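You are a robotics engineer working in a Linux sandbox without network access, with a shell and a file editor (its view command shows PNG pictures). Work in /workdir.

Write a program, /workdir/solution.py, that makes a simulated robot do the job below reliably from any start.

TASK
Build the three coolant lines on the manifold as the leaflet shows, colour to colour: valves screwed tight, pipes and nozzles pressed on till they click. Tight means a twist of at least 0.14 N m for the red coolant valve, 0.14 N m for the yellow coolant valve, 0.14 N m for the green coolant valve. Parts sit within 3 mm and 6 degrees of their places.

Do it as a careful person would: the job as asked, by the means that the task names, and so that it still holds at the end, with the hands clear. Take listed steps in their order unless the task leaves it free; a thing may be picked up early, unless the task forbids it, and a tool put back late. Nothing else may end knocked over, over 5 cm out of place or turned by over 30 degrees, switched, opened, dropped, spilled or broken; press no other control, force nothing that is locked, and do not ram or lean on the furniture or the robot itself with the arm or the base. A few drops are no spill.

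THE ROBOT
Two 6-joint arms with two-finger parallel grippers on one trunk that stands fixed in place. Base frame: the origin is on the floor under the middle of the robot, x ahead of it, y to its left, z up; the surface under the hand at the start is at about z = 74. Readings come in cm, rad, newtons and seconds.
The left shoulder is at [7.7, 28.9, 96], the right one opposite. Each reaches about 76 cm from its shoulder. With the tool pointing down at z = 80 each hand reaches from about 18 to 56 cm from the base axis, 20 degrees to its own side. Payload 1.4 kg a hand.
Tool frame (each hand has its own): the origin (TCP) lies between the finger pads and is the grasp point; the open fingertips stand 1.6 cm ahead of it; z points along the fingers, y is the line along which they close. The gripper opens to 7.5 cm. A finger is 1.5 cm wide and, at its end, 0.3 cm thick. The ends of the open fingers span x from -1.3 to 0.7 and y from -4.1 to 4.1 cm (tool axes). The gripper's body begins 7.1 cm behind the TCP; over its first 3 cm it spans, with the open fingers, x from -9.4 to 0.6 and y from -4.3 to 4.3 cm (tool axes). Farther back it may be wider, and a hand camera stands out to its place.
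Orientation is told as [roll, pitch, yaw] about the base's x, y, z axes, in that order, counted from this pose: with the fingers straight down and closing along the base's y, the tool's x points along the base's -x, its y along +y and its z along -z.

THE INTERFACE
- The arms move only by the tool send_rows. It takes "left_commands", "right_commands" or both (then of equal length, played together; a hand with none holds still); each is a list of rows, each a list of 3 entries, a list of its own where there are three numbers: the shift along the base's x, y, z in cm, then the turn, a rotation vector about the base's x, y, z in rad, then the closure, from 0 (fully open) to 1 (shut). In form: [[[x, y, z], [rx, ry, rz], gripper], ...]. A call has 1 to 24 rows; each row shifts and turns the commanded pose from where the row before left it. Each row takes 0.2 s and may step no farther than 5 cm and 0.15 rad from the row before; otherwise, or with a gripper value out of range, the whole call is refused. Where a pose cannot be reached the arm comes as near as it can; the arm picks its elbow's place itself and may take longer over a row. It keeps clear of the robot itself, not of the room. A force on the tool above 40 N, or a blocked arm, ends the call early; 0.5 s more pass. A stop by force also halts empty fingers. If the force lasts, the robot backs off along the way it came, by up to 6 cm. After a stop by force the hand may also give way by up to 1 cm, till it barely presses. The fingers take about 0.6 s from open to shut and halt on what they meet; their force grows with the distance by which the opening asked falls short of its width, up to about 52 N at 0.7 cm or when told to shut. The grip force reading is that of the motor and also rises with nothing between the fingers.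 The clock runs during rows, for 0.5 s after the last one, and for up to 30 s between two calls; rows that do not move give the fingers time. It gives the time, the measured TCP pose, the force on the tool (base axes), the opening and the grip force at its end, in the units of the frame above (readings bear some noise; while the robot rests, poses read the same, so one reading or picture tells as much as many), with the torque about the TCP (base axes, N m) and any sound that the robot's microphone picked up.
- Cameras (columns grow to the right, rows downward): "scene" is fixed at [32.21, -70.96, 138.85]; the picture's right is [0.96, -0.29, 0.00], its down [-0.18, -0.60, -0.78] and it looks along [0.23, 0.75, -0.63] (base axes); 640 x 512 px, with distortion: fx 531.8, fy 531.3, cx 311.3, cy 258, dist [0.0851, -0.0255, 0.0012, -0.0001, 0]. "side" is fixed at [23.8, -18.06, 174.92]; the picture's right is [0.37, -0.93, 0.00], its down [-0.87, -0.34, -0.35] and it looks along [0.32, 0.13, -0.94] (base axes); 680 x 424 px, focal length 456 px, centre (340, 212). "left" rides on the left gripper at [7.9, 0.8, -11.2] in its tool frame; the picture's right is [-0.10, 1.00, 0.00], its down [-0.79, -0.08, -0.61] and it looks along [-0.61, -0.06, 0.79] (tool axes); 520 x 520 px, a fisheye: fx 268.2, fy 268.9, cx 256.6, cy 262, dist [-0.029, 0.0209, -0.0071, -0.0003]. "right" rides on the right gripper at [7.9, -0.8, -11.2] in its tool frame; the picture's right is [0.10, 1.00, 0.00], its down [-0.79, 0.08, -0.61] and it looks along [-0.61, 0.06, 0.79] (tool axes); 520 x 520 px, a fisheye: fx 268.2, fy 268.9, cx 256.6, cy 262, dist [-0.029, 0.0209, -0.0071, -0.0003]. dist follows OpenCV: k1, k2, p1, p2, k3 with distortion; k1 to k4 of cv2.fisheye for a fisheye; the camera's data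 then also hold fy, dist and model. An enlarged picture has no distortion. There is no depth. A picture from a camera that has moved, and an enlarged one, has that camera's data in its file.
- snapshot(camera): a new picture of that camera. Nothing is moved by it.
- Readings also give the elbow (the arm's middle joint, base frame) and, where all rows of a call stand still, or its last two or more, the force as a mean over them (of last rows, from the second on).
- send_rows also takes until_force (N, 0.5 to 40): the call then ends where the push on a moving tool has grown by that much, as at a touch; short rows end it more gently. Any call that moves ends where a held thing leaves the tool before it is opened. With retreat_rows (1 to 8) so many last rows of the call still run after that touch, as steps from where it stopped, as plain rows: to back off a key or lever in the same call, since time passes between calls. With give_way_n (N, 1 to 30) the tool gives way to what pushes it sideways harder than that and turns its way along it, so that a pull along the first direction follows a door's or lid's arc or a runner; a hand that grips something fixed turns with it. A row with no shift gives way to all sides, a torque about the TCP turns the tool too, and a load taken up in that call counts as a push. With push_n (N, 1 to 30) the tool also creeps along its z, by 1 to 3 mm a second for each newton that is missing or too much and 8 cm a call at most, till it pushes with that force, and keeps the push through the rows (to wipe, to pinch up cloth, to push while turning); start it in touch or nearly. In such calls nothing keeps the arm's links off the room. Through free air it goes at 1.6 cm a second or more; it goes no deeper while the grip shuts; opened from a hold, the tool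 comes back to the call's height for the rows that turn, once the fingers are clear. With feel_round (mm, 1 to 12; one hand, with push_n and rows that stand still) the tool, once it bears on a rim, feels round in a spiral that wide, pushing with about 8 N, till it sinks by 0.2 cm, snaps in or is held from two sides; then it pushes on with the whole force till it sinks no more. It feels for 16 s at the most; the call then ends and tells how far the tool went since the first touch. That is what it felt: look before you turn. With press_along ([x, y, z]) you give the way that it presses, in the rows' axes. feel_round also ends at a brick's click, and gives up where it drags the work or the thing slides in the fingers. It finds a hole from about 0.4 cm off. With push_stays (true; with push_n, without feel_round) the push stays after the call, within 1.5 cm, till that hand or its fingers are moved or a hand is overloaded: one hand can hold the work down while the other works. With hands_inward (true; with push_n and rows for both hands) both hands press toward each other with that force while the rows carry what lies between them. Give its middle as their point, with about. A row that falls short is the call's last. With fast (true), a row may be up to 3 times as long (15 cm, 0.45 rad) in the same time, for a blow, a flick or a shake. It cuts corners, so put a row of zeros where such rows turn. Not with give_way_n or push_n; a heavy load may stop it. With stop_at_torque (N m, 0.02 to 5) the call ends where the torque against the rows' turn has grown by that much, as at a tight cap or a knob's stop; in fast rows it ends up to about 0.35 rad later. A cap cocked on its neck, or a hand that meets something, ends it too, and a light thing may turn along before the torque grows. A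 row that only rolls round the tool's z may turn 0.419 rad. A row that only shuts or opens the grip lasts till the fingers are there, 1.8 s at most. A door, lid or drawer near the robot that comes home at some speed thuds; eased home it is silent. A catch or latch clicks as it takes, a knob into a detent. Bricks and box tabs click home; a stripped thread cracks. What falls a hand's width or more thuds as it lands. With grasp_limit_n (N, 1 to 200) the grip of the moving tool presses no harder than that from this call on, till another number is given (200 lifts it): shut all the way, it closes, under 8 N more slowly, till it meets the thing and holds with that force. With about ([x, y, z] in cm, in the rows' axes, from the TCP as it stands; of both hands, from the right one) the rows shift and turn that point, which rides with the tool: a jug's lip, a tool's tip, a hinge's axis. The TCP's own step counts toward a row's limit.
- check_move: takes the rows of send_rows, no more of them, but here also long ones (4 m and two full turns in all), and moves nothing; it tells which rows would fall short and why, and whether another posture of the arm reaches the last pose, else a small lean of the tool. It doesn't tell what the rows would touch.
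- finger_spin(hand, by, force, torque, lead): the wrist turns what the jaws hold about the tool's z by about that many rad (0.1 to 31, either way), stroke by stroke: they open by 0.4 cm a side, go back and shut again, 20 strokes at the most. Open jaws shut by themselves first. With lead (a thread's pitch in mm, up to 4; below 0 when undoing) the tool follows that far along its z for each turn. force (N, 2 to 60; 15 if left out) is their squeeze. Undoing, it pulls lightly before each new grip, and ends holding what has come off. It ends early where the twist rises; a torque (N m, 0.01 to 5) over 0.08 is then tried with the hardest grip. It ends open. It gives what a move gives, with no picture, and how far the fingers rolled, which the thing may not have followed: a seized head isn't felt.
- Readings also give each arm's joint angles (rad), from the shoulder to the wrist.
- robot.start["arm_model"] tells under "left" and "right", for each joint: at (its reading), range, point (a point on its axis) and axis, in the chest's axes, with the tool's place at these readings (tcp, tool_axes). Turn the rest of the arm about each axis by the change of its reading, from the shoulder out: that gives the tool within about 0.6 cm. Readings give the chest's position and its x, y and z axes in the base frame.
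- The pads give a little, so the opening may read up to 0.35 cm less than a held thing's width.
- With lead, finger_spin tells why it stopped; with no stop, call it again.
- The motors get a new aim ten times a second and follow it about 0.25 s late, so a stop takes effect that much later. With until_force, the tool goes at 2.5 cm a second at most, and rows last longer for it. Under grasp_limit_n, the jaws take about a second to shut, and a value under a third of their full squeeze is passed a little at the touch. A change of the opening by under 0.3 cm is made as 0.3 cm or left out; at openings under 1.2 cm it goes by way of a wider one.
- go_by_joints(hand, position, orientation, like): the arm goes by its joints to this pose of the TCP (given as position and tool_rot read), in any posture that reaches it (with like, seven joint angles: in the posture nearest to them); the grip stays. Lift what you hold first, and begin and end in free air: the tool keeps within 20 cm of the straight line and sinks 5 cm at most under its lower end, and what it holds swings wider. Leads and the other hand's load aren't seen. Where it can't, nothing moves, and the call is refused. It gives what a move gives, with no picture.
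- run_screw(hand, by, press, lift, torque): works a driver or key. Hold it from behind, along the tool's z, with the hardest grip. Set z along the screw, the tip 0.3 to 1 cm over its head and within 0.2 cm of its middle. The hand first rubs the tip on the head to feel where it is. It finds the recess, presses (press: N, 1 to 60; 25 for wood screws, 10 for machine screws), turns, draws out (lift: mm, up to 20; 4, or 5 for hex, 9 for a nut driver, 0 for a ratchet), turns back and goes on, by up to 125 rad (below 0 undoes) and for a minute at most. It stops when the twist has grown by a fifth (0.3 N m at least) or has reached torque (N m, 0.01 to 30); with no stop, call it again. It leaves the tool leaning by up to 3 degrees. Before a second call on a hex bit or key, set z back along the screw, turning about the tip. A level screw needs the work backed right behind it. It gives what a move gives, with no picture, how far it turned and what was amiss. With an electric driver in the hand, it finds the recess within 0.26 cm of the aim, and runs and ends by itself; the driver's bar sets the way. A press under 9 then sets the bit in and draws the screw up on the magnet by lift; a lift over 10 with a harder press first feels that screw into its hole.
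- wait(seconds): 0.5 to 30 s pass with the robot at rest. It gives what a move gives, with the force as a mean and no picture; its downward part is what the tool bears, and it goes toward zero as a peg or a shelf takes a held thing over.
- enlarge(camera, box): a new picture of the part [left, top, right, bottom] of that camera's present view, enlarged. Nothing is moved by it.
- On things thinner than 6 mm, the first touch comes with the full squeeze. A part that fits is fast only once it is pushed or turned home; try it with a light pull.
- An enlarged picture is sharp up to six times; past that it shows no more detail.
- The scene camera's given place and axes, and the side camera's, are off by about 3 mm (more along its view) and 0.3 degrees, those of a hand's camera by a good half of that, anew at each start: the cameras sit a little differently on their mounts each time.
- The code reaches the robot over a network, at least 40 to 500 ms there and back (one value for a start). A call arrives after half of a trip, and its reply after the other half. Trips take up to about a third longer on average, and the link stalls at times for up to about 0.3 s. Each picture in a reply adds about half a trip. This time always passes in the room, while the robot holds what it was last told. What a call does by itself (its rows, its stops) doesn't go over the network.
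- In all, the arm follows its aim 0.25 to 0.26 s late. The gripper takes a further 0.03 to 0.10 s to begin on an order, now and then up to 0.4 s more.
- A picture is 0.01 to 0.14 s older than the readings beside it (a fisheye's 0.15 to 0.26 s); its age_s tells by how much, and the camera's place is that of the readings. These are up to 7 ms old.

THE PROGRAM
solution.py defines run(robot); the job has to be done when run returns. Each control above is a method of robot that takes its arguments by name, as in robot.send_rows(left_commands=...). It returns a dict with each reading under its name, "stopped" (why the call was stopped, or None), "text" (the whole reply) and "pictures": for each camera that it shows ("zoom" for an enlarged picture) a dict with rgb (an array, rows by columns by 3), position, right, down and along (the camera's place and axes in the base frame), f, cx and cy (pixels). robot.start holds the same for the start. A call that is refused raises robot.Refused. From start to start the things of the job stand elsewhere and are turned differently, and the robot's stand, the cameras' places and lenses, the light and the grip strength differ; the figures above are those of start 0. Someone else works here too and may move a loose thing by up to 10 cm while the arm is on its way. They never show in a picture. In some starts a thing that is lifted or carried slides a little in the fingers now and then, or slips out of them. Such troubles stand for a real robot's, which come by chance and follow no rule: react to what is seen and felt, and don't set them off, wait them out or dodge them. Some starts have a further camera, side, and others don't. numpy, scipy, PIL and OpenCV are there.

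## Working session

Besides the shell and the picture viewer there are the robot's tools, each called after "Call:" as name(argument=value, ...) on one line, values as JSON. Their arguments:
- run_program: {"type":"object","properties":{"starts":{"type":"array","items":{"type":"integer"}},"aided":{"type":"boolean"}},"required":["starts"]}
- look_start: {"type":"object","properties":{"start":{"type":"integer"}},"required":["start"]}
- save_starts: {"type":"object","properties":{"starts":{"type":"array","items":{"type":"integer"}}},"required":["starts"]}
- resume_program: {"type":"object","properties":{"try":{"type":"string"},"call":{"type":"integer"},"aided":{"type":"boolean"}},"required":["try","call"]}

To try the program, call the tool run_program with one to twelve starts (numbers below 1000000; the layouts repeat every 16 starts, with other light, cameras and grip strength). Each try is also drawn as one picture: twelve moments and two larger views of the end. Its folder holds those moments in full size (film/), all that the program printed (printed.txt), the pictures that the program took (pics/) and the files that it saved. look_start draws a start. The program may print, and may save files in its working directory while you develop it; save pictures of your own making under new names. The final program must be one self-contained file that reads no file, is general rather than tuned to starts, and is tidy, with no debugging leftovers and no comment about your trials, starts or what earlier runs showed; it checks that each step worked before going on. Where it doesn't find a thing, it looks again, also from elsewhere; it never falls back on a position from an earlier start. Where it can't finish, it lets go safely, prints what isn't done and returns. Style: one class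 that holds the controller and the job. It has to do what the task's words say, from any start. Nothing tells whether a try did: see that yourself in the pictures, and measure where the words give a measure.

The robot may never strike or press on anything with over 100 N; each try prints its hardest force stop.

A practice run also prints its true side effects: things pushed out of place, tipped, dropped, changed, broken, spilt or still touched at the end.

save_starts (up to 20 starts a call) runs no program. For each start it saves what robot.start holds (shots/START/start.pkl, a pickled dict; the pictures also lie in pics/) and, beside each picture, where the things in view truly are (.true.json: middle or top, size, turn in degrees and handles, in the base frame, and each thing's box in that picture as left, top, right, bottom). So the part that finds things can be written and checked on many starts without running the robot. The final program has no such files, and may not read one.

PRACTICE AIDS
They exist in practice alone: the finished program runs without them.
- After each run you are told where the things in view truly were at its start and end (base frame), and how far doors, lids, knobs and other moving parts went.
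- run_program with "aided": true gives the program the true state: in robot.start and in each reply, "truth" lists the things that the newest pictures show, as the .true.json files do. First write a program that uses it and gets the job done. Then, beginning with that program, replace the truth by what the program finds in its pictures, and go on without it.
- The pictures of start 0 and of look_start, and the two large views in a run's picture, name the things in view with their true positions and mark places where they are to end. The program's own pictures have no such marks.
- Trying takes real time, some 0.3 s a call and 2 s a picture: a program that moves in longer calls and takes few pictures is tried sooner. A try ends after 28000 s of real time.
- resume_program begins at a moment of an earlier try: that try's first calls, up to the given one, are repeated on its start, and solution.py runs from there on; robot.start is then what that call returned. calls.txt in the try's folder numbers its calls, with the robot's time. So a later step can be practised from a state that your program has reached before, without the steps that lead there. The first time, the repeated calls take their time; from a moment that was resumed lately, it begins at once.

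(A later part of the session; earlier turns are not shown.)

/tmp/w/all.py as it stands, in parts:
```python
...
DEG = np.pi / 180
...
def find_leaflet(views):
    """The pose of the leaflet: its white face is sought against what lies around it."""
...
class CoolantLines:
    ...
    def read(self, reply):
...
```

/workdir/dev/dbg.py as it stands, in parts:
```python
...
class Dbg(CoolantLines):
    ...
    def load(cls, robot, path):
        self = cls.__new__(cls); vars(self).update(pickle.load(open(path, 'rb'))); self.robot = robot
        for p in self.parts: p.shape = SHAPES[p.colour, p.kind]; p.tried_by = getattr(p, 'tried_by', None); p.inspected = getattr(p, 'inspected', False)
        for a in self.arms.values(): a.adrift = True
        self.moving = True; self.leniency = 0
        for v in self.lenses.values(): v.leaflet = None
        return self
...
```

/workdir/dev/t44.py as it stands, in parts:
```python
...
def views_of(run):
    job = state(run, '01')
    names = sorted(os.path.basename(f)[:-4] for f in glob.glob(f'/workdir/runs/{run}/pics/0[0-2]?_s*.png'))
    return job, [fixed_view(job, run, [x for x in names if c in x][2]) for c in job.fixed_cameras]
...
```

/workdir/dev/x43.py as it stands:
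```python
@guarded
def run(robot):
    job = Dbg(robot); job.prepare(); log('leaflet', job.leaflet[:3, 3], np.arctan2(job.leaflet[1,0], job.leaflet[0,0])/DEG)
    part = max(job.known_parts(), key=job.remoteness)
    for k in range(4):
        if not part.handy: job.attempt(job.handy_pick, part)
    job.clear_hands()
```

```bash
cd /workdir/dev; sed -n 331,650p src/g_job.py
```

```text
                if costs[-1] < 2:
                    break
            for hand in hands[np.argsort(costs, kind='stable')]:
                if self.travel(arm, joints_for(arm, shifted(hand, 4 * Z))):
                    part = arm.held
                    self.glide(arm, shifted(hand, 0.7 * Z), 0.7, free=True)
                    self.glide(arm, hand, 0.7)
                    self.let_go(arm, 5 * Z)
                    part.frame = None if steepening else shifted(part.frame, (0.1 - height) * Z)
                    return
        ensure(False, 'no place was found to lay it')

    def drag(self, part, plan):
        """Pinches the part and draws it over the table."""
        plan = self.grasp(part, plan, LIGHT_GRIP)
        arm, shift = plan.arm, self.plan_shift(part, plan)
        self.glide(arm, shifted(plan.hand, shift + 0.3 * Z), 0.4)
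        self.glide(arm, shifted(plan.hand, shift))
        self.set_jaws(arm, plan.opening)
        self.glide(arm, shifted(plan.hand, shift + 5 * Z), 1.0)
        part.frame = shifted(part.frame, shift)
        self.check_place(arm, part)

    def rake(self, part, plan):
        """Draws the part a few cm over the table with the shut fingertips."""
        arm = plan.arm
        self.take_turn(arm)
        self.set_jaws(arm, 0)
        self.go_to(arm, shifted(plan.hand, 5 * Z))
        self.glide(arm, shifted(plan.hand, 3 * Z), free=True)
        shift = self.check_place(arm, part)
        if length(shift) < 1:
            start = shifted(plan.hand, shift)
            self.settle(arm, shifted(start, 1.2 * Z), 0.2)
            self.glide(arm, start, 0.4)
            self.follow(arm, shifted(start, np.outer(np.r_[0, 0, 0:plan.stroke:0.3], plan.way)), force=-1.5 * Z)
            self.glide(arm, shifted(start, plan.stroke * plan.way + 5 * Z), 1.0)
            part.frame = shifted(part.frame, 0.6 * plan.stroke * plan.way)
            self.check_place(arm, part)

    # ------------------------------------------------------------ mounting

    def best_seats(self, arm):
        """The held part's best seated pose, and those that it can be turned on through from there."""
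        seats, costs = self.mounting_poses(arm, arm.held, inverse(arm.grip), arm.opening)
        ensure(costs.min() < np.inf, 'it can not be mounted with this grip')
        order = np.roll(np.arange(len(seats)), -costs.argmin())
        return seats[order[:np.argmax(costs[order] > costs.min() + 1.5)]]

    def check_grip(self, arm, seat, doubt):
        """Measures the grip anew and makes sure that the part can still be seated with it."""
        ensure(self.measure_grip(arm, doubt, self.support(arm.held)), 'it is not seen in the fingers')
        joints = joints_for(arm, seat @ inverse(arm.grip))
        ensure(leeway(joints) > 0 and self.room(arm, self.arm_balls(arm, joints), self.support(arm.held)) > -0.15
               and arm.grip[0, 3] / -arm.grip[0, 2] > 0.3, 'it has shifted in the fingers')

    def insert(self, arm, seat, mouth, rest):
        """Lowers the held part toward its seated pose, past the mouth (of the port or over the
        ball) at this height above it and down to where it comes to rest."""
        part = arm.held
        self.go_to(arm, shifted(seat, (mouth + 2.5) * Z) @ inverse(arm.grip))
        self.check_grip(arm, seat, 0.8)
        for _ in range(6):
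            self.settle(arm, shifted(seat, (mouth + 1.0) * Z) @ inverse(arm.grip), 0.25)
            self.check_grip(arm, seat, 0.4)
            for _ in range(4):
                self.glide(arm, shifted(seat, (mouth + 0.5) * Z) @ inverse(arm.grip))
                if length((part.frame - seat)[:2, 3]) < 0.1:
                    break
            self.glide(arm, shifted(seat, rest * Z) @ inverse(arm.grip), 0.3)
            self.glide(arm, shifted(seat, (rest - 0.2) * Z) @ inverse(arm.grip), 0.3)
            if (part.frame - seat)[2, 3] < mouth - 0.25:
                return
        ensure(False, 'it does not go into its place')

    def push(self, arm, force):
        """Pushes the held part down with this force for a moment."""
        lead = lead_for(chain(arm.root, arm.joints), -force * Z, arm.held.frame[:3, 3])
        self.send(arm, arm.aim + np.outer([0.3, 0.55, 0.8, 1, 1, 1, 0.5, 0, 0], lead))

    def press_on(self, arm):
        """Presses the held pipe or nozzle on its ball till it clicks."""
        part, seat, self.clicked = arm.held, self.best_seats(arm)[0], False
        self.insert(arm, seat, SOCKET_DEPTH, 0.25)
        for force in PUSHES:
            if not self.clicked:
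                self.push(arm, force)
            self.glide(arm, seat @ inverse(arm.grip))
            if self.clicked:
                part.frame, part.mounted, grip = seat, True, arm.grip
                depth = grip[2, 3] - grip[0, 3] * grip[2, 2] / grip[0, 2]
                hand = arm.hand @ pose(place=(depth - 0.9) * Z)
                self.let_go(arm, -5 * hand[:3, 2])
                return self.set_upright(arm, part, hand)
            self.check_grip(arm, seat, 0.6)
        ensure(False, 'it did not click')

    def look_at_lean(self, arm, part, ball):
        """Measures how the pressed part stands on its ball. Tells whether it is upright."""
        support, upright = self.support(part), part.frame
        views = [self.picture(arm.name)] + self.close_views([arm.name] + self.fixed_cameras, middle(part), 8)
        self.measure(arm, views, [part, support],
                     [freedom([part], spread_of(0.03, [5 * DEG, 5 * DEG, 1e-4]), ball),
                      freedom([support], spread_of(0.02, 0.3 * DEG), support.frame[:3, 3])], 0.7)
        if part.share < 0.3:
            part.frame = upright
        return angle_between(part.frame[:3, 2], Z) < min(3 * DEG, 0.35 / part.shape.length)

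    def set_upright(self, arm, part, hand):
        """Looks at the pressed part from behind this pose of the hand. As long as it leans, it is
        gripped there and swivelled on its ball."""
        opening, ball = arm.opening, self.seat(part) + BALL_CENTRE * Z
        for tries in range(5):
            if self.look_at_lean(arm, part, ball):
                return
            ensure(tries < 4, 'it leans on its ball')
            self.close_in(arm, hand, -hand[:3, 2], FULL_GRIP)
            axis, across = part.frame[:3, 2], arm.hand[:3, 1]
            hand = moved(arm.hand, np.r_[0, 0, 0, np.cross(axis - across * (axis @ across), Z)], ball)
            for _ in range(2):
                self.glide(arm, hand, 0.4)
            part.frame = pose(place=self.seat(part))
            self.set_jaws(arm, opening)
            self.glide(arm, shifted(arm.hand, -5 * hand[:3, 2]), 1.0)

    def inspect(self, nozzle):
        """Makes sure that the nozzle still stands upright after the work beside it."""
        grip = grip_across(0.9, 80 * DEG, 0.9, 0.0)
        ways = [(*self.mounting_poses(arm, nozzle, grip, 2.4), arm) for arm in self.arms.values()]
        seats, costs, arm = min(ways, key=lambda way: way[1].min())
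        ensure(costs.min() < np.inf, 'no hand has room to reach it')
        hand = seats[costs.argmin()] @ grip
        self.take_turn(arm)
        self.set_jaws(arm, 4.2)
        self.go_to(arm, shifted(hand, -5 * hand[:3, 2]))
        self.set_upright(arm, nozzle, hand)
        nozzle.inspected = True

    def start_thread(self, arm):
        """Sets the held valve into its port and gives it a first turn."""
        valve, seats = arm.held, self.best_seats(arm)
        self.insert(arm, seats[0], THREAD_LENGTH, THREAD_LEFT)
        self.follow(arm, shifted(seats, THREAD_LEFT * Z) @ inverse(arm.grip), force=-5 * Z)
        self.glide(arm, shifted(seats[-1], THREAD_LEFT * Z) @ inverse(arm.grip))
        valve.frame = shifted(seats[-1], THREAD_LEFT * Z)
        self.let_go(arm, 5 * Z)
        valve.in_port = True

    def look_at_valve(self, arm, valve):
        """Measures how deep the valve is in its port and where its lever points."""
        views = self.close_views([arm.name] + self.fixed_cameras, middle(valve), 7)
        find_lever(views, valve)
        spread = spread_of([1e-3, 1e-3, 0.15], [1e-4, 1e-4, 5 * DEG])
        self.measure(arm, views, [valve], [freedom([valve], spread, valve.frame[:3, 3])], 0.4)

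    def plan_sweep(self, arm, valve):
        """Poses of the hand round the valve's body, along the longest clockwise turn that it can make."""
        seats, sweeps = pose(spin(Z, np.arange(0, -360, -5) * DEG), self.seat(valve)), []
        for lean in (30, 20, 40, 10, 50, 0):
            hands = seats @ grip_across(3.6, lean * DEG, 0.3, 0.0)
            sweeps.append(hands[longest_run(self.posture_costs(arm, hands, SWEEP_OPENING, valve) < 0.8)])
        return max(sweeps, key=len)

    def tighten(self, valve):
        """Screws the valve in, stroke by stroke, till it withstands the full twist."""
        ways = [(self.plan_sweep(arm, valve), arm) for arm in self.arms.values()]
        sweep, arm = max(ways, key=lambda way: len(way[0]))
        ensure(len(sweep) > 20, 'no hand has room to turn it')
        self.take_turn(arm)
        self.set_jaws(arm, SWEEP_OPENING)
        self.go_to(arm, shifted(sweep[0], 5 * Z))
        self.look_at_valve(arm, valve)
        if valve.share < 0.4:
            valve.frame, valve.in_port = None, False
        ensure(valve.in_port, 'it does not stand in its port')
        proofs = 0
        for _ in range(24):
            hands = shifted(sweep, valve.frame[:3, 3] - self.seat(valve))
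            proofs = proofs + 1 if self.stroke(arm, valve, hands) else 0
            now = np.argmax(hands[:, :3, 1] @ arm.hand[:3, 1])
            self.follow(arm, hands[np.linspace(now, 0, now // 2 + 2).astype(int)], free=True)
            self.look_at_valve(arm, valve)
            if proofs and valve.frame[2, 3] - self.seat(valve)[2] < 0.12 * proofs:
                valve.mounted = True
                return self.glide(arm, shifted(arm.hand, 5 * Z))
            ensure(proofs < 2, 'it is stuck above its seat')
        ensure(False, 'it does not get tight')

    def stroke(self, arm, valve, hands):
        """Grips the valve clear of its lever, turns it through the rest of these poses of the hand
        and lets go. Tells whether it is tight."""
        lever_sides = np.abs(hands[:-5, :3, 1] @ valve.frame[:3, 1])
        first = np.argmax(lever_sides <= max(np.sin(25 * DEG), lever_sides.min()))
        self.follow(arm, hands[np.linspace(0, first, first // 2 + 2).astype(int)])
        self.settle(arm, hands[first], 0.2)
        self.set_jaws(arm, 0)
        ensure(1.2 < arm.opening < 3.6, 'the fingers missed it')
        held = inverse(arm.hand) @ valve.frame
        stopped = not self.follow(arm, hands[first + 1:], stop_at_torque=TWIST)
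        valve.frame = valve.frame @ pose(spin(Z, twist_between(valve.frame, arm.hand @ held)[5]))
        tight = stopped and self.withstands_twist(arm, valve)
        self.set_jaws(arm, SWEEP_OPENING)
        return tight

    def withstands_twist(self, arm, valve):
        """Twists the gripped valve on a little at a time. Tells whether it took the full twist."""
        start, axis, twist = arm.hand, valve.frame[:3, 3], 0
        for angle in np.arange(3, 16, 3) * DEG:
            self.follow(arm, [moved(start, np.r_[0, 0, 0, -angle * Z], axis)])
            self.send(arm, [arm.aim] * 3)
            twist = arm.load[5] + np.cross(arm.hand[:3, 3] - axis, arm.load[:3])[2] / 100
            if twist > TWIST:
                break
        self.send(arm, [arm.motors])
        return twist > TWIST

    # ------------------------------------------------------------ the whole job

    def remoteness(self, part):
        if part.frame is None:
            return np.inf
        return min(length(middle(part) - arm.root[:3, 3]) for arm in self.arms.values())

    def ways_to_move(self, part):
        """Gives steps that may free the part, each with the thing to move and its plan, if any: a pick
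        of it or of a neighbour, then a drag or a rake with less and less margin from the leaflet. After
        misses, the ways are taken in turn."""
        plan = self.plan_moving_pick(part)
        if plan and plan.cost < (9, 4, np.inf)[part.misses % 3]:
            yield self.pick, part, plan
        for other in self.known_parts(part):
            if not (other.mounted or other.in_port) and gap_to_part(part_balls_at(part), other) < 2:
                yield self.pick, other, self.plan_moving_pick(other)
        steps = [(self.drag, self.plan_drag), (self.rake, self.best_rake)][::1 if part.moves % 3 else -1]
        for leniency in (0.3, 1.1, 2.0):
            self.leniency = leniency
            for step, planner in steps + [(self.pick, self.plan_moving_pick)]:
                yield step, part, planner(part)
        ensure(False, 'no hand can get at it')

    def relocate(self, part):
        """Moves the part to a handier place, or a neighbour out of its way."""
        part.moves += 1
        try:
            step, thing, plan = next(way for way in self.ways_to_move(part) if way[2])
            step(thing, plan)
        finally:
            self.leniency = 0
        if thing.holder:
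            self.put_down(plan.arm)

    def handy_pick(self, part):
        """Finds the part and moves it till it can be taken for mounting. Gives the plan for that."""
        for _ in range(7):
            self.search_table()
            ensure(part.frame is not None or self.survey([part]), 'it was not found')
            plan = None if part.in_port else self.plan_mounting_pick(part)
            if part.in_port or plan and plan.cost < 2.6 + part.moves - part.misses % 2:
                part.handy = True
                return plan
            self.relocate(part)
        ensure(False, 'it could not be laid handily')

    def mount(self, part):
        plan = None if part.in_port else self.handy_pick(part)
        if plan:
            arm = self.pick(part, plan)
            part.tried_by = arm.name
            (self.start_thread if part.kind == 'valve' else self.press_on)(arm)
        if part.in_port:
            self.tighten(part)

    def clear_hands(self):
        """Lays down what a hand still holds, lets go of what is fast and parks both arms."""
        for arm in self.arms.values():
            for _ in range(3):
                with suppress(RuntimeError):
                    if arm.held:
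                        self.glide(arm, shifted(arm.hand, 3 * Z))
                        self.put_down(arm)
            if arm.closure == 1 and arm.opening > 0.5 and not arm.held:
                self.set_jaws(arm, SWEEP_OPENING)
        for arm in self.arms.values():
            self.park(arm)

    def attempt(self, step, part):
        """Takes a step with the part. After trouble, it tells of it and clears the hands."""
        try:
            step(part)
        except Exception as trouble:
            print(f'The {part.colour} {part.kind}: {trouble}.')
            part.misses += 1
            self.clear_hands()

    def build(self):
        try:
            self.prepare()
            for part in sorted(self.parts, key=self.remoteness) * 3:
                if not part.handy:
                    self.attempt(self.handy_pick, part)
            for kind in KINDS:
                for part in self.parts * 9:
                    if part.kind == kind and self.due(part):
                        self.attempt(self.mount, part)
            for part in self.parts[::-1] * 3:
                if part.kind == 'nozzle' and part.mounted and not part.inspected:
                    self.attempt(self.inspect, part)
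            self.clear_hands()
        except Exception as trouble:
            print(f'Stopped: {trouble}.')
        for part in self.parts:
            if not part.mounted:
                print(f'Not done: the {part.colour} {part.kind} is not mounted.')
            elif part.kind == 'nozzle' and not part.inspected:
                print(f'Not done: the {part.colour} nozzle was not seen to stand upright.')
```

```bash
cd /workdir/dev; sed -i 's/^LEAFLET = np.array.*/LEAFLET = np.array([[0, -21, 0], [0, 21, 0], [14.9, 21, 26.6], [14.9, -21, 26.6]])/' src/b_models.py; grep -n "^LEAFLET" src/b_models.py
cat > t45.py <<'E'
exec(open('/workdir/dev/t44.py').read().split("if __name__")[0])
for run in runs:
    job, views = views_of(run)
    t=time.time(); s, F = find_leaflet(views)
    print(run, len(views), 'old', job.leaflet[:2,3].round(2), 'new', F[:2,3].round(2), round(np.arctan2(F[1,0],F[0,0])/DEG,1), round(s,1), round(time.time()-t,2), flush=True)
E
python3 t45.py; ls /workdir/shots; python3 - <<'E'
import json,glob
for f in glob.glob('/workdir/shots/3/pics/*.true.json')[:1]:
    for t in json.load(open(f))['things']: print(t)
E
```

```text
17:LEAFLET = np.array([[0, -21, 0], [0, 21, 0], [14.9, 21, 26.6], [14.9, -21, 26.6]])
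18:LEAFLET_DEPTH = 19.3
055_start209 2 old [20.5 -2. ] new [20.5 -2.5] -1.3 12.2 0.3
055_start210 2 old [17.75  7.75] new [17.  8.] 3.2 13.8 0.28
055_start211 2 old [16.5   0.25] new [16.5  0. ] 0.6 11.6 0.22
055_start212 2 old [19.25 -8.  ] new [19.25 -8.75] -1.3 13.1 0.22
055_start214 2 old [17.5 -4.5] new [17.75 -4.5 ] 9.7 13.5 0.26
055_start215 2 old [16.75 -1.75] new [16.75 -1.75] -0.6 14.4 0.25
055_start217 2 old [17.25 -9.75] new [17.25 -9.25] 2.6 11.7 0.28
055_start218 2 old [19.25  7.  ] new [19.25  7.  ] 2.6 12.0 0.29
055_start220 2 old [20.75 -8.25] new [20.75 -7.75] 3.2 14.2 0.29
055_start221 2 old [20. -1.] new [18.5  -0.25] 2.6 13.7 0.3
055_start222 2 old [ 20.25 -10.5 ] new [ 20.25 -10.75] 0.6 14.3 0.31
055_start223 2 old [16.25 -0.5 ] new [16.25 -0.25] -5.8 12.7 0.29
068_start243 2 old [16.5   0.25] new [16.5  0. ] 1.2 13.8 0.29
068_start259 2 old [18.  -0.5] new [16.5  0. ] 0.6 13.7 0.34
068_start263 2 old [18.25 -1.75] new [16.75 -1.75] -1.2 12.4 0.28
068_start291 2 old [18.   -0.25] new [16.5 -0.5] 1.2 13.9 0.3
068_start307 2 old [18.25 -1.  ] new [16.75 -0.25] 0.6 11.8 0.29
068_start323 2 old [18.   -0.25] new [16.5  -0.25] 1.2 13.0 0.34
0
1
10
11
12
13
14
15
2
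229
243
3
4
5
6
7
8
9
{'name': 'red coolant valve', 'centre': [44.3, -27.6, 75.2], 'size': [2.4, 3.4, 5.6], 'yaw': -139.0, 'tilt': 90, 'foot_top_z': [73.9, 76.5], 'box': [339, 207, 352, 227]}
{'name': 'short jointed pipe', 'centre': [2.7, -53.1, 75.2], 'size': [2.4, 2.4, 8.7], 'yaw': -112.0, 'tilt': 90, 'foot_top_z': [74.0, 76.4], 'box': [173, 155, 200, 168]}
{'name': 'red needle nozzle', 'centre': [48.1, 2.9, 74.9], 'size': [2.4, 2.4, 5.0], 'yaw': 111.0, 'tilt': 104, 'foot_top_z': [72.7, 77.1], 'box': [429, 159, 444, 174]}
{'name': 'yellow coolant valve', 'centre': [58.3, -23.6, 75.2], 'size': [2.4, 3.4, 5.6], 'yaw': -40.0, 'tilt': 90, 'foot_top_z': [73.9, 76.5], 'box': [378, 241, 399, 253]}
{'name': 'long jointed pipe', 'centre': [21.3, -53.0, 81.1], 'size': [2.4, 2.4, 12.7], 'yaw': -135.0, 'tilt': 0, 'foot_top_z': [74.8, 87.5], 'box': [208, 193, 219, 203]}
{'name': 'yellow wide nozzle', 'centre': [42.4, -8.3, 75.1], 'size': [2.4, 2.4, 3.4], 'yaw': 145.0, 'tilt': 102, 'foot_top_z': [73.6, 76.6], 'box': [389, 166, 398, 180]}
{'name': 'green coolant valve', 'centre': [73.6, -37.7, 75.2], 'size': [2.4, 3.4, 5.6], 'yaw': -85.0, 'tilt': 90, 'foot_top_z': [73.9, 76.5], 'box': [377, 315, 395, 334]}
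{'name': 'medium jointed pipe', 'centre': [16.6, -57.6, 80.1], 'size': [2.4, 2.4, 10.7], 'yaw': -135.0, 'tilt': 0, 'foot_top_z': [74.8, 85.5], 'box': [186, 193, 206, 211]}
{'name': 'green shower nozzle', 'centre': [35.3, -49.9, 75.4], 'size': [3.0, 3.0, 3.8], 'yaw': -88.0, 'tilt': 85, 'foot_top_z': [73.7, 77.0], 'box': [254, 232, 271, 248]}
{'name': 'leaflet', 'centre': [52.1, -55.4, 87.3], 'size': [42.0, 19.3, 26.5], 'yaw': -134.0, 'tilt': 0, 'foot_top_z': [74.0, 100.5], 'box': [157, 259, 365, 348]}
```

```bash
cd /workdir/dev; sed -i 's/for leniency in (0.3, 1.1, 2.0):/for leniency in (0, 0.4, 0.8):/' src/g_job.py; grep -n "leniency" src/*.py; cat dbg.py; cat t42.py; ./mk.sh x43.py
```

```text
src/f_job.py:18:        self.foreseen, self.leniency = [], 0
src/f_job.py:165:            gaps.append(gap_to(balls, partial(leaflet_distance, self.leaflet), box.min(0), box.max(0)) + self.leniency)
src/g_job.py:565:        for leniency in (0, 0.4, 0.8):
src/g_job.py:566:            self.leniency = leniency
src/g_job.py:578:            self.leniency = 0
import pickle, time, traceback, os
np.set_printoptions(precision=2, suppress=True, linewidth=200)
LOG = open('log.txt', 'w')
NOW = [0]
MAX_TROUBLES = [99]
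def log(*a):
    print('%6.1f' % NOW[0], *a, file=LOG, flush=True)
SHOT = [0]
def shot(view, job, tag, bodies=None):
    im = np.ascontiguousarray(np.uint8(view.image[:, :, ::-1]))
    edge = cv2.dilate(view.hidden, np.ones((3, 3))) > view.hidden
    im[edge] = (255, 0, 255)
    parts = job.known_parts()
    for P, _, _ in outlines_in(view, [FIXED] + parts, parts):
        if len(P):
            for u in project(view, P): cv2.circle(im, tuple(int(x) for x in np.rint(u)), 0, (255, 255, 0), -1)
    SHOT[0] += 1
    cv2.imwrite('v%04d_%03d_%s_%s.jpg' % (NOW[0], SHOT[0], view.camera, tag), im, [1, 88])
def tw(t): return np.r_[t[:3], t[3:] / DEG]
def pp(part):
    if part.frame is None: return '%s %s ?' % (part.colour, part.kind)
    u = part.frame[:3, 2]
    return '%s %s %s head %.0f slope %.0f sc %.2f' % (part.colour, part.kind, middle(part), np.arctan2(u[1], u[0]) / DEG, np.arcsin(np.clip(u[2], -1, 1)) / DEG, part.score)
class Spy:
    def __init__(s, robot): s.r = robot; s.start = robot.start; s.Refused = robot.Refused; s.n = 0
    def __getattr__(s, k):
        f = getattr(s.r, k)
        def g(**kw):
            r = f(**kw); s.n += 1
            NOW[0] = r.get('time_s', NOW[0])
            extra = [l for l in r['text'].split('\n') if l and not l.startswith(('left_', 'right_', 'time_s', 'chest', 'right joints', 'left joints', 'stops so far'))]
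            if k not in ('snapshot', 'enlarge') and (r.get('stopped') or extra): log('  call', s.n, k, 'STOP' if r.get('stopped') else '', r.get('stopped') or '', extra)
            return r
        return g
class Dbg(CoolantLines):
    def measure(self, arm, views, *a, **k):
        before = arm.hand; r = super().measure(arm, views, *a, **k)
        log('measure', arm.name, [v.camera for v in views], r[0], 'fix', FIXED.found, round(FIXED.share, 2), 'own %.2f' % views[0].share, 'hand', tw(twist_between(before, r[1])), [(b.colour, b.kind, b.found, round(b.share, 2)) for b in (a[0] if a else k.get('bodies', ()))])
        for v in views: shot(v, self, 'm')
        return r
    def recognise(self, views, point, wanted):
        colour = wanted[0].colour; t = time.process_time(); old = [p.frame for p in self.parts]; r = super().recognise(views, point, wanted)
        log('recognise', [v.camera for v in views], colour, [p.kind for p in wanted], point, [pp(p) for p, o in zip(self.parts, old) if p.frame is not o], '%.1fs' % (time.process_time() - t))
        for view in views: shot(view, self, colour)
        return r
    def search_upright(self, *a):
        old = [p.frame for p in self.parts]; super().search_upright(*a)
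        new = [pp(p) for p, o in zip(self.parts, old) if p.frame is not o]
        if new: log('upright', new)
    def pick(self, part, plan):
        log('PICK', pp(part), 'len', self.leniency, pl(plan, part)); r = super().pick(part, plan); log('picked', r.opening); return r
    def plan_pick(self, arm, part, grips, near=None):
        r = super().plan_pick(arm, part, grips, near)
        if near is not None: log('replan', pl(r, part))
        return r
    def put_down(self, arm):
        part = arm.held; super().put_down(arm); log('PUT', pp(part))
    def drag(self, part, plan):
        log('DRAG', pp(part), 'len', self.leniency, pl(plan, part)); super().drag(part, plan); log('dragged', pp(part))
    def rake(self, part, plan):
        log('RAKE', pp(part), 'len', self.leniency); super().rake(part, plan); log('raked', pp(part))
    def plan_rake(self, a, p):
        q = super().plan_rake(a, p)
        if q: log('rake plan', a.name, 'cost %.1f stroke %.2f' % (q.cost, q.stroke), 'way', q.way[:2], 'tip', carry(q.hand, FINGERTIP) - middle(p) * [1, 1, 0], 'lean %.0f' % (np.arccos(-q.hand[2, 2]) / DEG), np.rint(joints_for(a, q.hand) / DEG))
        return q
    def insert(self, arm, seat, *a):
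        part = arm.held; log('INSERT', part.colour, part.kind, arm.name, 'lever %.0f' % (np.arctan2(seat[1, 1], seat[0, 1]) / DEG), np.rint(joints_for(arm, seat @ inverse(arm.grip)) / DEG))
        self.seat_now = seat; super().insert(arm, seat, *a); log('inserted', (part.frame - seat)[:3, 3], arm.load)
    def glide(self, arm, goal, step=1.5, **k):
        r = super().glide(arm, goal, step, **k)
        if step == 0.3 and arm.held: log('down', (arm.held.frame - self.seat_now)[:3, 3], arm.load[:3])
        return r
    def push(self, arm, force):
        super().push(arm, force); log('push', force, self.clicked, arm.held.frame[:3, 3] - self.seat(arm.held))
    def look_at_valve(self, arm, valve):
        before = valve.frame; super().look_at_valve(arm, valve)
        log('valve', valve.colour, 'up %.2f' % (valve.frame[2, 3] - self.seat(valve)[2]), 'lever %.0f' % (np.arctan2(valve.frame[1, 1], valve.frame[0, 1]) / DEG), 'off %.0f' % (twist_between(before, valve.frame)[5] / DEG), 'share %.2f' % valve.share)
    def look_at_lean(self, arm, part, ball):
        r = super().look_at_lean(arm, part, ball); log('LEAN', part.colour, part.kind, r, part.frame[:2, 2] / DEG, 'share %.2f' % part.share, 'support', self.support(part).frame[:2, 2] / DEG); return r
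    def withstands_twist(self, arm, valve):
        r = super().withstands_twist(arm, valve); log('twist', r, arm.opening); return r
    def attempt(self, step, part):
        self.steps = getattr(self, 'steps', 0) + 1
        if step.__name__ == 'mount' or not hasattr(self, 'saved_at') or self.robot.n > self.saved_at + 12: self.save('%02d' % self.steps); self.saved_at = self.robot.n
        log('STEP', self.steps, step.__name__, pp(part), 'cpu %.0f' % time.process_time())
        def logged(part):
            try: step(part)
            except Exception as e:
                log('TROUBLE', part.colour, part.kind, repr(e) if isinstance(e, RuntimeError) else traceback.format_exc()); raise
        super().attempt(logged, part)
        if sum(p.misses for p in self.parts) >= MAX_TROUBLES[0]: raise RuntimeError('too many troubles')
    def check_place(self, arm, part):
        r = super().check_place(arm, part); log('check_place', r, pp(part)); return r
    def settle(self, arm, goal, *a, **k):
        n = self.robot.n
        try: super().settle(arm, goal, *a, **k)
        finally: log('settle', self.robot.n - n, tw(twist_between(arm.hand, goal)))
    def set_jaws(self, arm, opening, *a):
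        super().set_jaws(arm, opening, *a)
        if opening == 0: log('shut', arm.opening)
    def measure_grip(self, arm, *a, **k):
        r = super().measure_grip(arm, *a, **k); g = arm.grip
        log('grip', r, 'open', arm.opening, 'foot', g[:3, 3], 'slant %.1f skew %.1f' % (np.arctan2(-g[0, 2], -g[2, 2]) / DEG, np.arcsin(g[1, 2]) / DEG), 'foot at', arm.held.frame[:3, 3], 'tilt', arm.held.frame[:2, 2] / DEG); return r
    def route(self, arm, goal):
        t = time.process_time(); r = super().route(arm, goal)
        if r is None or time.process_time() - t > 1: log('route', arm.name, r is not None and len(r), '%.1fs' % (time.process_time() - t), self.arm_room(arm, np.array([arm.joints, goal])))
        return r
    def save(self, tag):
        d = {k: v for k, v in vars(self).items() if k != 'robot'}
        d['lenses'] = {k: Record(**{**vars(v), 'image': None}) for k, v in self.lenses.items()}
        d['parts'] = self.parts; shapes = [p.shape for p in self.parts]
        for p in self.parts: p.shape = None
        pickle.dump(d, open('state_%s.pkl' % tag, 'wb')); log('SAVED', tag, 'at call', self.robot.n)
        for p, s in zip(self.parts, shapes): p.shape = s
    @classmethod
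    def load(cls, robot, path):
        self = cls.__new__(cls); vars(self).update(pickle.load(open(path, 'rb'))); self.robot = robot
        for p in self.parts: p.shape = SHAPES[p.colour, p.kind]; p.tried_by = getattr(p, 'tried_by', None); p.inspected = getattr(p, 'inspected', False)
        for a in self.arms.values(): a.adrift = True
        self.moving = True; self.leniency = 0
        for v in self.lenses.values(): v.leaflet = None
        return self
def guarded(f):
    def run(robot):
        try: f(Spy(robot))
        except Exception: log(traceback.format_exc()); print(traceback.format_exc()[-150:])
    return run
def pl(plan, part):
    if not plan: return None
    g = inverse(plan.hand) @ part.frame
    return '%s cost %.1f open %.1f w %.1f foot %s slant %.0f lean %.0f q %s' % (plan.arm.name, plan.cost, plan.opening, plan.width, g[:3, 3], np.arctan2(-g[0, 2], -g[2, 2]) / DEG, np.arccos(-plan.hand[2, 2]) / DEG, np.rint(joints_for(plan.arm, plan.hand) / DEG))
exec(open('/workdir/dev/lib.py').read())
job = state('055_start211', '08'); arm = job.arms['right']
v = job.part('green','valve'); v0 = v.frame; p = job.part('yellow','pipe')
def cases():
    for k in range(3): v.frame = v0; yield 'valve0', v
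    for roll in (0, np.pi):
        v.frame = centred(v, lying(v, 126*DEG, 0, roll), np.array([30.2,25.9,1.2])); yield 'valve1', v
    p.frame = centred(p, lying(p, 128*DEG), np.array([-12.9,-10,1.2])); yield 'pipe', p
for name, q in cases():
    t = time.process_time(); q.moves = 1; job.leniency = 0
    try:
        for step, thing, plan in job.ways_to_move(q):
            if plan:
                print(name, job.leniency, step.__name__, pl(plan, q) if step.__name__ != 'rake' else plan.cost, '%.1fs' % (time.process_time() - t))
                if name == 'valve0': break
    except RuntimeError: pass
```

Call:
run_program(starts=[243,259,275,291,307,323])

```text
start 243: the program ran to its end; ended at 257 s after 162 calls; force stops 0; side effects: none; picture: runs/069_start243/film.png
truly, at the start (base frame, cm): red coolant valve middle [44.3, -27.6, 75.2], turned -139.0 degrees; short jointed pipe middle [2.7, -53.1, 75.2], turned -112.0 degrees; red needle nozzle middle [48.1, 2.9, 74.9], turned 111.0 degrees; yellow coolant valve middle [58.3, -23.6, 75.2], turned -40.0 degrees; long jointed pipe middle [21.3, -53.0, 81.1], turned -135.0 degrees; yellow wide nozzle middle [42.4, -8.3, 75.1], turned 145.0 degrees; green coolant valve middle [73.6, -37.7, 75.2], turned -85.0 degrees; medium jointed pipe middle [16.6, -57.6, 80.1], turned -135.0 degrees; green shower nozzle middle [35.3, -49.9, 75.4], turned -88.0 degrees; leaflet middle [52.1, -55.4, 87.3], turned -134.0 degrees
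truly, at the end (base frame, cm): red coolant valve middle [44.3, -27.6, 75.2], turned -139.0 degrees; short jointed pipe middle [2.7, -53.1, 75.2], turned -112.0 degrees; red needle nozzle middle [48.1, 2.9, 74.9], turned 111.0 degrees; yellow coolant valve middle [58.3, -23.6, 75.2], turned -40.0 degrees; long jointed pipe middle [21.3, -53.0, 81.1], turned -135.0 degrees; yellow wide nozzle middle [42.4, -8.3, 75.1], turned 145.0 degrees; green coolant valve middle [25.4, -7.7, 75.2], turned 27.0 degrees; medium jointed pipe middle [16.6, -57.6, 80.1], turned -135.0 degrees; green shower nozzle middle [35.3, -49.9, 75.4], turned -88.0 degrees

start 259: the program ran to its end; ended at 202 s after 156 calls; force stops 0; side effects: none; picture: runs/069_start259/film.png
truly, at the start (base frame, cm): red coolant valve middle [44.3, -27.6, 75.2], turned -139.0 degrees; short jointed pipe middle [2.7, -53.1, 75.2], turned -112.0 degrees; red needle nozzle middle [48.1, 2.9, 74.9], turned 111.0 degrees; yellow coolant valve middle [58.3, -23.6, 75.2], turned -40.0 degrees; long jointed pipe middle [21.3, -53.0, 81.1], turned -135.0 degrees; yellow wide nozzle middle [42.4, -8.3, 75.1], turned 145.0 degrees; green coolant valve middle [73.6, -37.7, 75.2], turned -85.0 degrees; medium jointed pipe middle [16.6, -57.6, 80.1], turned -135.0 degrees; green shower nozzle middle [35.3, -49.9, 75.4], turned -88.0 degrees; leaflet middle [52.1, -55.4, 87.3], turned -134.0 degrees
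truly, at the end (base frame, cm): red coolant valve middle [44.3, -27.6, 75.2], turned -139.0 degrees; short jointed pipe middle [2.7, -53.1, 75.2], turned -112.0 degrees; red needle nozzle middle [48.1, 2.9, 74.9], turned 111.0 degrees; yellow coolant valve middle [58.3, -23.6, 75.2], turned -40.0 degrees; long jointed pipe middle [21.3, -53.0, 81.1], turned -135.0 degrees; yellow wide nozzle middle [42.4, -8.3, 75.1], turned 145.0 degrees; green coolant valve middle [23.2, -72.7, 75.2], turned -97.0 degrees; medium jointed pipe middle [16.6, -57.6, 80.1], turned -135.0 degrees; green shower nozzle middle [35.3, -49.9, 75.4], turned -88.0 degrees

start 275: the program ran to its end; ended at 574 s after 440 calls; force stops 0; side effects: none; picture: runs/069_start275/film.png
truly, at the start (base frame, cm): red coolant valve middle [44.3, -27.6, 75.2], turned -139.0 degrees; short jointed pipe middle [2.7, -53.1, 75.2], turned -112.0 degrees; red needle nozzle middle [48.1, 2.9, 74.9], turned 111.0 degrees; yellow coolant valve middle [58.3, -23.6, 75.2], turned -40.0 degrees; long jointed pipe middle [21.3, -53.0, 81.1], turned -135.0 degrees; yellow wide nozzle middle [42.4, -8.3, 75.1], turned 145.0 degrees; green coolant valve middle [73.6, -37.7, 75.2], turned -85.0 degrees; medium jointed pipe middle [16.6, -57.6, 80.1], turned -135.0 degrees; green shower nozzle middle [35.3, -49.9, 75.4], turned -88.0 degrees; leaflet middle [52.1, -55.4, 87.3], turned -134.0 degrees
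truly, at the end (base frame, cm): red coolant valve middle [44.3, -27.6, 75.2], turned -139.0 degrees; short jointed pipe middle [2.7, -53.1, 75.2], turned -112.0 degrees; red needle nozzle middle [48.1, 2.9, 74.9], turned 111.0 degrees; yellow coolant valve middle [58.3, -23.6, 75.2], turned -40.0 degrees; long jointed pipe middle [21.3, -53.0, 81.1], turned -135.0 degrees; yellow wide nozzle middle [42.4, -8.3, 75.1], turned 145.0 degrees; green coolant valve middle [75.0, -41.4, 75.2], turned -168.0 degrees; medium jointed pipe middle [16.6, -57.6, 80.1], turned -135.0 degrees; green shower nozzle middle [35.3, -49.9, 75.4], turned -88.0 degrees
The green valve: it can not be gripped as it lies.
The green valve: it could not be laid handily.
The green valve: the fingers missed it.
The green valve: no hand can get at it.

start 291: the program ran to its end; ended at 216 s after 157 calls; force stops 0; side effects: none; picture: runs/069_start291/film.png
truly, at the start (base frame, cm): red coolant valve middle [44.3, -27.6, 75.2], turned -139.0 degrees; short jointed pipe middle [2.7, -53.1, 75.2], turned -112.0 degrees; red needle nozzle middle [48.1, 2.9, 74.9], turned 111.0 degrees; yellow coolant valve middle [58.3, -23.6, 75.2], turned -40.0 degrees; long jointed pipe middle [21.3, -53.0, 81.1], turned -135.0 degrees; yellow wide nozzle middle [42.4, -8.3, 75.1], turned 145.0 degrees; green coolant valve middle [73.6, -37.7, 75.2], turned -85.0 degrees; medium jointed pipe middle [16.6, -57.6, 80.1], turned -135.0 degrees; green shower nozzle middle [35.3, -49.9, 75.4], turned -88.0 degrees; leaflet middle [52.1, -55.4, 87.3], turned -134.0 degrees
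truly, at the end (base frame, cm): red coolant valve middle [44.3, -27.6, 75.2], turned -139.0 degrees; short jointed pipe middle [2.7, -53.1, 75.2], turned -112.0 degrees; red needle nozzle middle [48.1, 2.9, 74.9], turned 111.0 degrees; yellow coolant valve middle [58.3, -23.6, 75.2], turned -40.0 degrees; long jointed pipe middle [21.3, -53.0, 81.1], turned -135.0 degrees; yellow wide nozzle middle [42.4, -8.3, 75.1], turned 145.0 degrees; green coolant valve middle [27.0, -5.4, 75.2], turned 30.0 degrees; medium jointed pipe middle [16.6, -57.6, 80.1], turned -135.0 degrees; green shower nozzle middle [35.3, -49.9, 75.4], turned -88.0 degrees

start 307: the program ran to its end; ended at 225 s after 187 calls; force stops 0; side effects: none; picture: runs/069_start307/film.png
truly, at the start (base frame, cm): red coolant valve middle [44.3, -27.6, 75.2], turned -139.0 degrees; short jointed pipe middle [2.7, -53.1, 75.2], turned -112.0 degrees; red needle nozzle middle [48.1, 2.9, 74.9], turned 111.0 degrees; yellow coolant valve middle [58.3, -23.6, 75.2], turned -40.0 degrees; long jointed pipe middle [21.3, -53.0, 81.1], turned -135.0 degrees; yellow wide nozzle middle [42.4, -8.3, 75.1], turned 145.0 degrees; green coolant valve middle [73.6, -37.7, 75.2], turned -85.0 degrees; medium jointed pipe middle [16.6, -57.6, 80.1], turned -135.0 degrees; green shower nozzle middle [35.3, -49.9, 75.4], turned -88.0 degrees; leaflet middle [52.1, -55.4, 87.3], turned -134.0 degrees
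truly, at the end (base frame, cm): red coolant valve middle [44.3, -27.6, 75.2], turned -139.0 degrees; short jointed pipe middle [2.7, -53.1, 75.2], turned -112.0 degrees; red needle nozzle middle [48.1, 2.9, 74.9], turned 111.0 degrees; yellow coolant valve middle [58.3, -23.6, 75.2], turned -40.0 degrees; long jointed pipe middle [21.3, -53.0, 81.1], turned -135.0 degrees; yellow wide nozzle middle [42.4, -8.3, 75.1], turned 145.0 degrees; green coolant valve middle [27.4, -9.8, 75.2], turned 27.0 degrees; medium jointed pipe middle [16.6, -57.6, 80.1], turned -135.0 degrees; green shower nozzle middle [35.3, -49.9, 75.4], turned -88.0 degrees

start 323: the program ran to its end; ended at 643 s after 423 calls; force stops 0; side effects: none; picture: runs/069_start323/film.png
truly, at the start (base frame, cm): red coolant valve middle [44.3, -27.6, 75.2], turned -139.0 degrees; short jointed pipe middle [2.7, -53.1, 75.2], turned -112.0 degrees; red needle nozzle middle [48.1, 2.9, 74.9], turned 111.0 degrees; yellow coolant valve middle [58.3, -23.6, 75.2], turned -40.0 degrees; long jointed pipe middle [21.3, -53.0, 81.1], turned -135.0 degrees; yellow wide nozzle middle [42.4, -8.3, 75.1], turned 145.0 degrees; green coolant valve middle [73.6, -37.7, 75.2], turned -85.0 degrees; medium jointed pipe middle [16.6, -57.6, 80.1], turned -135.0 degrees; green shower nozzle middle [35.3, -49.9, 75.4], turned -88.0 degrees; leaflet middle [52.1, -55.4, 87.3], turned -134.0 degrees
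truly, at the end (base frame, cm): red coolant valve middle [44.3, -27.6, 75.2], turned -139.0 degrees; short jointed pipe middle [2.7, -53.1, 75.2], turned -112.0 degrees; red needle nozzle middle [48.1, 2.9, 74.9], turned 111.0 degrees; yellow coolant valve middle [58.3, -23.6, 75.2], turned -40.0 degrees; long jointed pipe middle [21.3, -53.0, 81.1], turned -135.0 degrees; yellow wide nozzle middle [42.4, -8.3, 75.1], turned 145.0 degrees; green coolant valve middle [25.3, -7.3, 75.2], turned 45.0 degrees; medium jointed pipe middle [16.6, -57.6, 80.1], turned -135.0 degrees; green shower nozzle middle [35.3, -49.9, 75.4], turned -88.0 degrees
The green valve: it could not be laid handily.
```

```bash
cd /workdir; ls runs/069_start275 | head -20; ls runs/069_start275/film; for s in 243 259 275 291 307 323; do echo == $s; grep -E "leaflet|PICK|DRAG|RAKE|dragged|raked|TROUBLE|PUT|STOP|shut" runs/069_start$s/log.txt | cut -c1-230; done
```

```text
calls.txt
film
film.png
log.txt
pics
printed.txt
solution.py
state_01.pkl
state_02.pkl
state_03.pkl
state_04.pkl
v0014_001_side_red.jpg
v0014_002_scene_red.jpg
v0014_003_side_red.jpg
v0014_004_scene_red.jpg
v0014_005_side_red.jpg
v0014_006_scene_red.jpg
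v0014_007_side_yellow.jpg
v0014_008_scene_yellow.jpg
v0014_009_side_yellow.jpg
00_0s.png
01_29s.png
02_68s.png
03_91s.png
04_126s.png
05_179s.png
06_241s.png
07_303s.png
08_397s.png
09_458s.png
10_513s.png
11_574s.png
== 243
 126.7 leaflet [16.5  0.   0. ] 1.2499999999999998
 126.7 DRAG green valve [28.38 28.04  1.37] head -131 slope 1 sc 0.92 len 0 right cost 6.1 open 5.1 w 4.2 foot [-1.71  2.09  3.15] slant -36 lean 53 q [-0. 83. 33. 20. 29. 23.]
 179.5 shut 2.33
 188.0 dragged green valve [24.78 28.18  1.86] head -152 slope 0 sc 0.73
 188.0 PICK green valve [24.78 28.18  1.86] head -152 slope 0 sc 0.73 len 0 right cost 3.6 open 5.0 w 3.2 foot [-0.96  0.42  1.85] slant -40 lean 51 q [ 1. 79. 39. 17. 21.  2.]
 221.0 shut 3.23
 242.3 PUT green valve [-27.04  14.91   1.78] head -15 slope -0 sc 0.71
== 259
 106.1 leaflet [16.5  0.   0. ] 0.6250000000000001
 106.1 DRAG green valve [28.41 28.07  1.3 ] head -131 slope 1 sc 0.92 len 0 right cost 6.7 open 4.6 w 2.8 foot [-1.81  1.11  3.52] slant -42 lean 56 q [ 0. 80. 41. 10. 25. -4.]
 142.8 shut 3.18
 149.9 dragged green valve [24.27 28.01  1.26] head -158 slope 2 sc 0.86
 149.9 PICK green valve [24.27 28.01  1.26] head -158 slope 2 sc 0.86 len 0 right cost 5.3 open 5.0 w 3.2 foot [-1.93  0.42  3.35] slant -40 lean 49 q [ 2. 74. 47. 17. 26.  8.]
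 174.4 shut 2.58
 193.0 PUT green valve [ 17.97 -32.83   1.74] head -135 slope -0 sc 0.85
== 275
 115.4 leaflet [16.75 -0.25  0.  ] 1.2499999999999998
 115.4 DRAG green valve [28.3  28.08  1.56] head -131 slope 1 sc 0.91 len 0 right cost 4.4 open 5.7 w 3.9 foot [-1.51  1.58  2.63] slant -41 lean 54 q [-1. 85. 28. 20. 24.  6.]
 160.8 shut 2.38
 166.7 dragged green valve [29.18 28.31  1.77] head -156 slope -0 sc 0.75
 166.7 PICK green valve [29.18 28.31  1.77] head -156 slope -0 sc 0.75 len 0 right cost 7.5 open 4.1 w 2.3 foot [-3.18 -0.    4.49] slant -40 lean 51 q [-0. 81. 35. 20. 23.  5.]
 178.0 TROUBLE green valve RuntimeError('it can not be gripped as it lies')
 191.0 DRAG green valve [29.01 28.17  1.7 ] head -155 slope 0 sc 0.78 len 0 right cost 3.6 open 4.9 w 3.1 foot [-2.39  0.42  4.08] slant -37 lean 55 q [ 0. 82. 35. 16. 27. -1.]
 231.8 shut 1.52
 238.1 dragged green valve [28.95 28.14  1.64] head -159 slope 1 sc 0.76
 238.1 DRAG green valve [28.95 28.14  1.64] head -159 slope 1 sc 0.76 len 0 right cost 3.5 open 5.0 w 3.2 foot [-2.05  0.56  4.21] slant -35 lean 55 q [ 0. 82. 35. 16. 29.  7.]
 277.7 shut 1.51
 283.8 dragged green valve [28.93 28.27  1.7 ] head -167 slope 1 sc 0.83
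 283.8 DRAG green valve [28.93 28.27  1.7 ] head -167 slope 1 sc 0.83 len 0 right cost 2.5 open 5.0 w 3.2 foot [-2.66  0.49  4.1 ] slant -36 lean 53 q [ 0. 84. 31. 22. 29. 17.]
 323.1 shut 2.38
 329.2 dragged green valve [29.63 28.31  1.61] head -162 slope 0 sc 0.78
 329.2 DRAG green valve [29.63 28.31  1.61] head -162 slope 0 sc 0.78 len 0 right cost 3.1 open 4.1 w 2.3 foot [-2.78  0.57  4.81] slant -36 lean 53 q [-0. 80. 37. 17. 27. 23.]
 366.0 shut 1.52
 372.1 dragged green valve [29.79 28.34  1.63] head -168 slope 1 sc 0.77
 372.1 DRAG green valve [29.79 28.34  1.63] head -168 slope 1 sc 0.77 len 0 right cost 3.5 open 4.1 w 2.3 foot [-2.67  0.24  5.04] slant -34 lean 54 q [-0. 79. 40. 14. 27. 24.]
 408.4 shut 1.5
 414.4 dragged green valve [30.24 28.31  1.57] head -167 slope 2 sc 0.77
 414.4 DRAG green valve [30.24 28.31  1.57] head -167 slope 2 sc 0.77 len 0 right cost 4.2 open 4.1 w 2.3 foot [-2.61  0.06  5.31] slant -34 lean 55 q [-0. 80. 39. 14. 27. 18.]
 448.3 shut 1.52
 454.5 dragged green valve [30.08 28.41  1.63] head -162 slope 0 sc 0.80
 454.5 DRAG green valve [30.08 28.41  1.63] head -162 slope 0 sc 0.80 len 0 right cost 2.9 open 4.1 w 2.3 foot [-2.84  0.75  4.97] slant -35 lean 53 q [-1. 80. 38. 16. 27. 27.]
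 492.0 shut 1.51
 498.2 dragged green valve [30.09 28.36  1.63] head -165 slope 1 sc 0.77
 498.2 TROUBLE green valve RuntimeError('it could not be laid handily')
 512.1 DRAG green valve [30.09 28.36  1.63] head -165 slope 1 sc 0.77 len 0 right cost 4.2 open 4.1 w 2.3 foot [-2.72  0.22  5.22] slant -35 lean 54 q [ 0. 82. 34. 18. 29. 19.]
 553.8 shut 0.0
 556.3 TROUBLE green valve RuntimeError('the fingers missed it')
 567.8 TROUBLE green valve RuntimeError('no hand can get at it')
== 291
 110.8 leaflet [16.5 -0.5  0. ] 1.2499999999999998
 110.8 DRAG green valve [28.41 28.11  1.47] head -131 slope 1 sc 0.92 len 0 right cost 3.6 open 5.8 w 4.0 foot [-1.52  1.79  2.9 ] slant -39 lean 54 q [-1. 83. 32. 18. 26. 13.]
 151.4 shut 3.38
 158.5 dragged green valve [26.7  28.59  1.36] head -145 slope 0 sc 0.83
 158.5 PICK green valve [26.7  28.59  1.36] head -145 slope 0 sc 0.83 len 0 right cost 5.8 open 4.9 w 3.1 foot [-1.93  0.41  3.35] slant -40 lean 51 q [-1. 75. 47. 10. 15. -4.]
 184.0 shut 3.13
 202.6 PUT green valve [-27.11  18.01   1.63] head -16 slope -0 sc 0.75
== 307
 123.0 leaflet [16.75 -0.25  0.  ] 0.6250000000000001
 123.0 DRAG green valve [28.27 28.12  1.31] head -130 slope 1 sc 0.90 len 0 right cost 5.4 open 5.8 w 4.0 foot [-1.26  1.84  2.85] slant -38 lean 54 q [-1. 85. 30. 17. 25. 15.]
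 161.2 shut 3.28
 168.6 dragged green valve [24.77 28.79  1.29] head -153 slope 0 sc 0.89
 168.6 PICK green valve [24.77 28.79  1.29] head -153 slope 0 sc 0.89 len 0 right cost 3.4 open 5.0 w 3.2 foot [-0.35  0.44  1.47] slant -40 lean 50 q [-2. 81. 35. 17. 12. 10.]
 194.3 shut 3.28
 211.7 PUT green valve [-23.97  14.81   1.28] head -15 slope -0 sc 0.88
== 323
 129.7 leaflet [16.5  -0.25  0.  ] 1.2499999999999998
 129.7 DRAG green valve [28.39 28.09  1.46] head -131 slope 1 sc 0.91 len 0 right cost 4.8 open 5.7 w 3.9 foot [-1.33  1.73  2.87] slant -41 lean 55 q [-0. 85. 29. 20. 27.  9.]
 182.6 shut 1.48
 189.3 dragged green valve [29.11 27.37  1.55] head -174 slope 2 sc 0.70
 189.3 DRAG green valve [29.11 27.37  1.55] head -174 slope 2 sc 0.70 len 0 right cost 4.6 open 4.8 w 3.0 foot [-1.93 -0.51  4.59] slant -29 lean 57 q [ 1. 81. 38. 13. 32. -0.]
 236.2 shut 2.32
 243.5 dragged green valve [30.03 26.82  1.48] head -164 slope 2 sc 0.86
 243.5 DRAG green valve [30.03 26.82  1.48] head -164 slope 2 sc 0.86 len 0 right cost 5.1 open 4.1 w 2.3 foot [-2.24  0.19  5.08] slant -34 lean 56 q [ 1. 84. 30. 19. 36.  7.]
 292.8 shut 1.55
 299.8 dragged green valve [31.52 26.54  1.44] head -158 slope 1 sc 0.89
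 299.8 DRAG green valve [31.52 26.54  1.44] head -158 slope 1 sc 0.89 len 0.8 right cost 5.6 open 4.1 w 2.3 foot [-2.35  0.21  4.89] slant -36 lean 55 q [-1. 86. 28. 18. 31.  2.]
 348.2 shut 1.51
 357.0 dragged green valve [28.51 26.23  1.38] head -158 slope 2 sc 0.91
 357.0 DRAG green valve [28.51 26.23  1.38] head -158 slope 2 sc 0.91 len 0 right cost 6.1 open 4.1 w 2.3 foot [-2.18  0.11  4.52] slant -37 lean 56 q [ 2. 79. 42. 13. 36. -3.]
 394.9 shut 1.51
 401.7 dragged green valve [28.67 26.21  1.46] head -164 slope 3 sc 0.91
 401.7 DRAG green valve [28.67 26.21  1.46] head -164 slope 3 sc 0.91 len 0 right cost 5.0 open 4.1 w 2.3 foot [-2.82  0.51  4.59] slant -36 lean 54 q [ 2. 82. 34. 22. 38. 15.]
 441.4 shut 1.49
 448.2 dragged green valve [28.97 26.3   1.46] head -163 slope 2 sc 0.91
 448.2 DRAG green valve [28.97 26.3   1.46] head -163 slope 2 sc 0.91 len 0 right cost 5.4 open 4.1 w 2.3 foot [-2.5   0.06  4.81] slant -36 lean 55 q [ 2. 82. 36. 18. 37.  3.]
 486.1 shut 1.51
 494.9 dragged green valve [25.06 24.93  1.41] head -159 slope 3 sc 0.90
 494.9 TROUBLE green valve RuntimeError('it could not be laid handily')
 511.0 DRAG green valve [25.06 24.93  1.41] head -159 slope 3 sc 0.90 len 0 right cost 6.2 open 3.3 w 2.4 foot [-2.97  0.36  4.4 ] slant -44 lean 51 q [ 4. 78. 39. 29. 41. 10.]
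 557.5 shut 2.3
 568.7 dragged green valve [16.07 26.79  1.44] head -160 slope 2 sc 0.89
 568.7 PICK green valve [16.07 26.79  1.44] head -160 slope 2 sc 0.89 len 0 right cost 1.6 open 5.0 w 3.2 foot [-2.6   0.44  2.2 ] slant -60 lean 28 q [ 2. 68. 52. 36. 13. 24.]
 605.3 shut 3.19
 627.4 PUT green valve [-27.06  14.86   1.51] head -0 slope -0 sc 0.88
```

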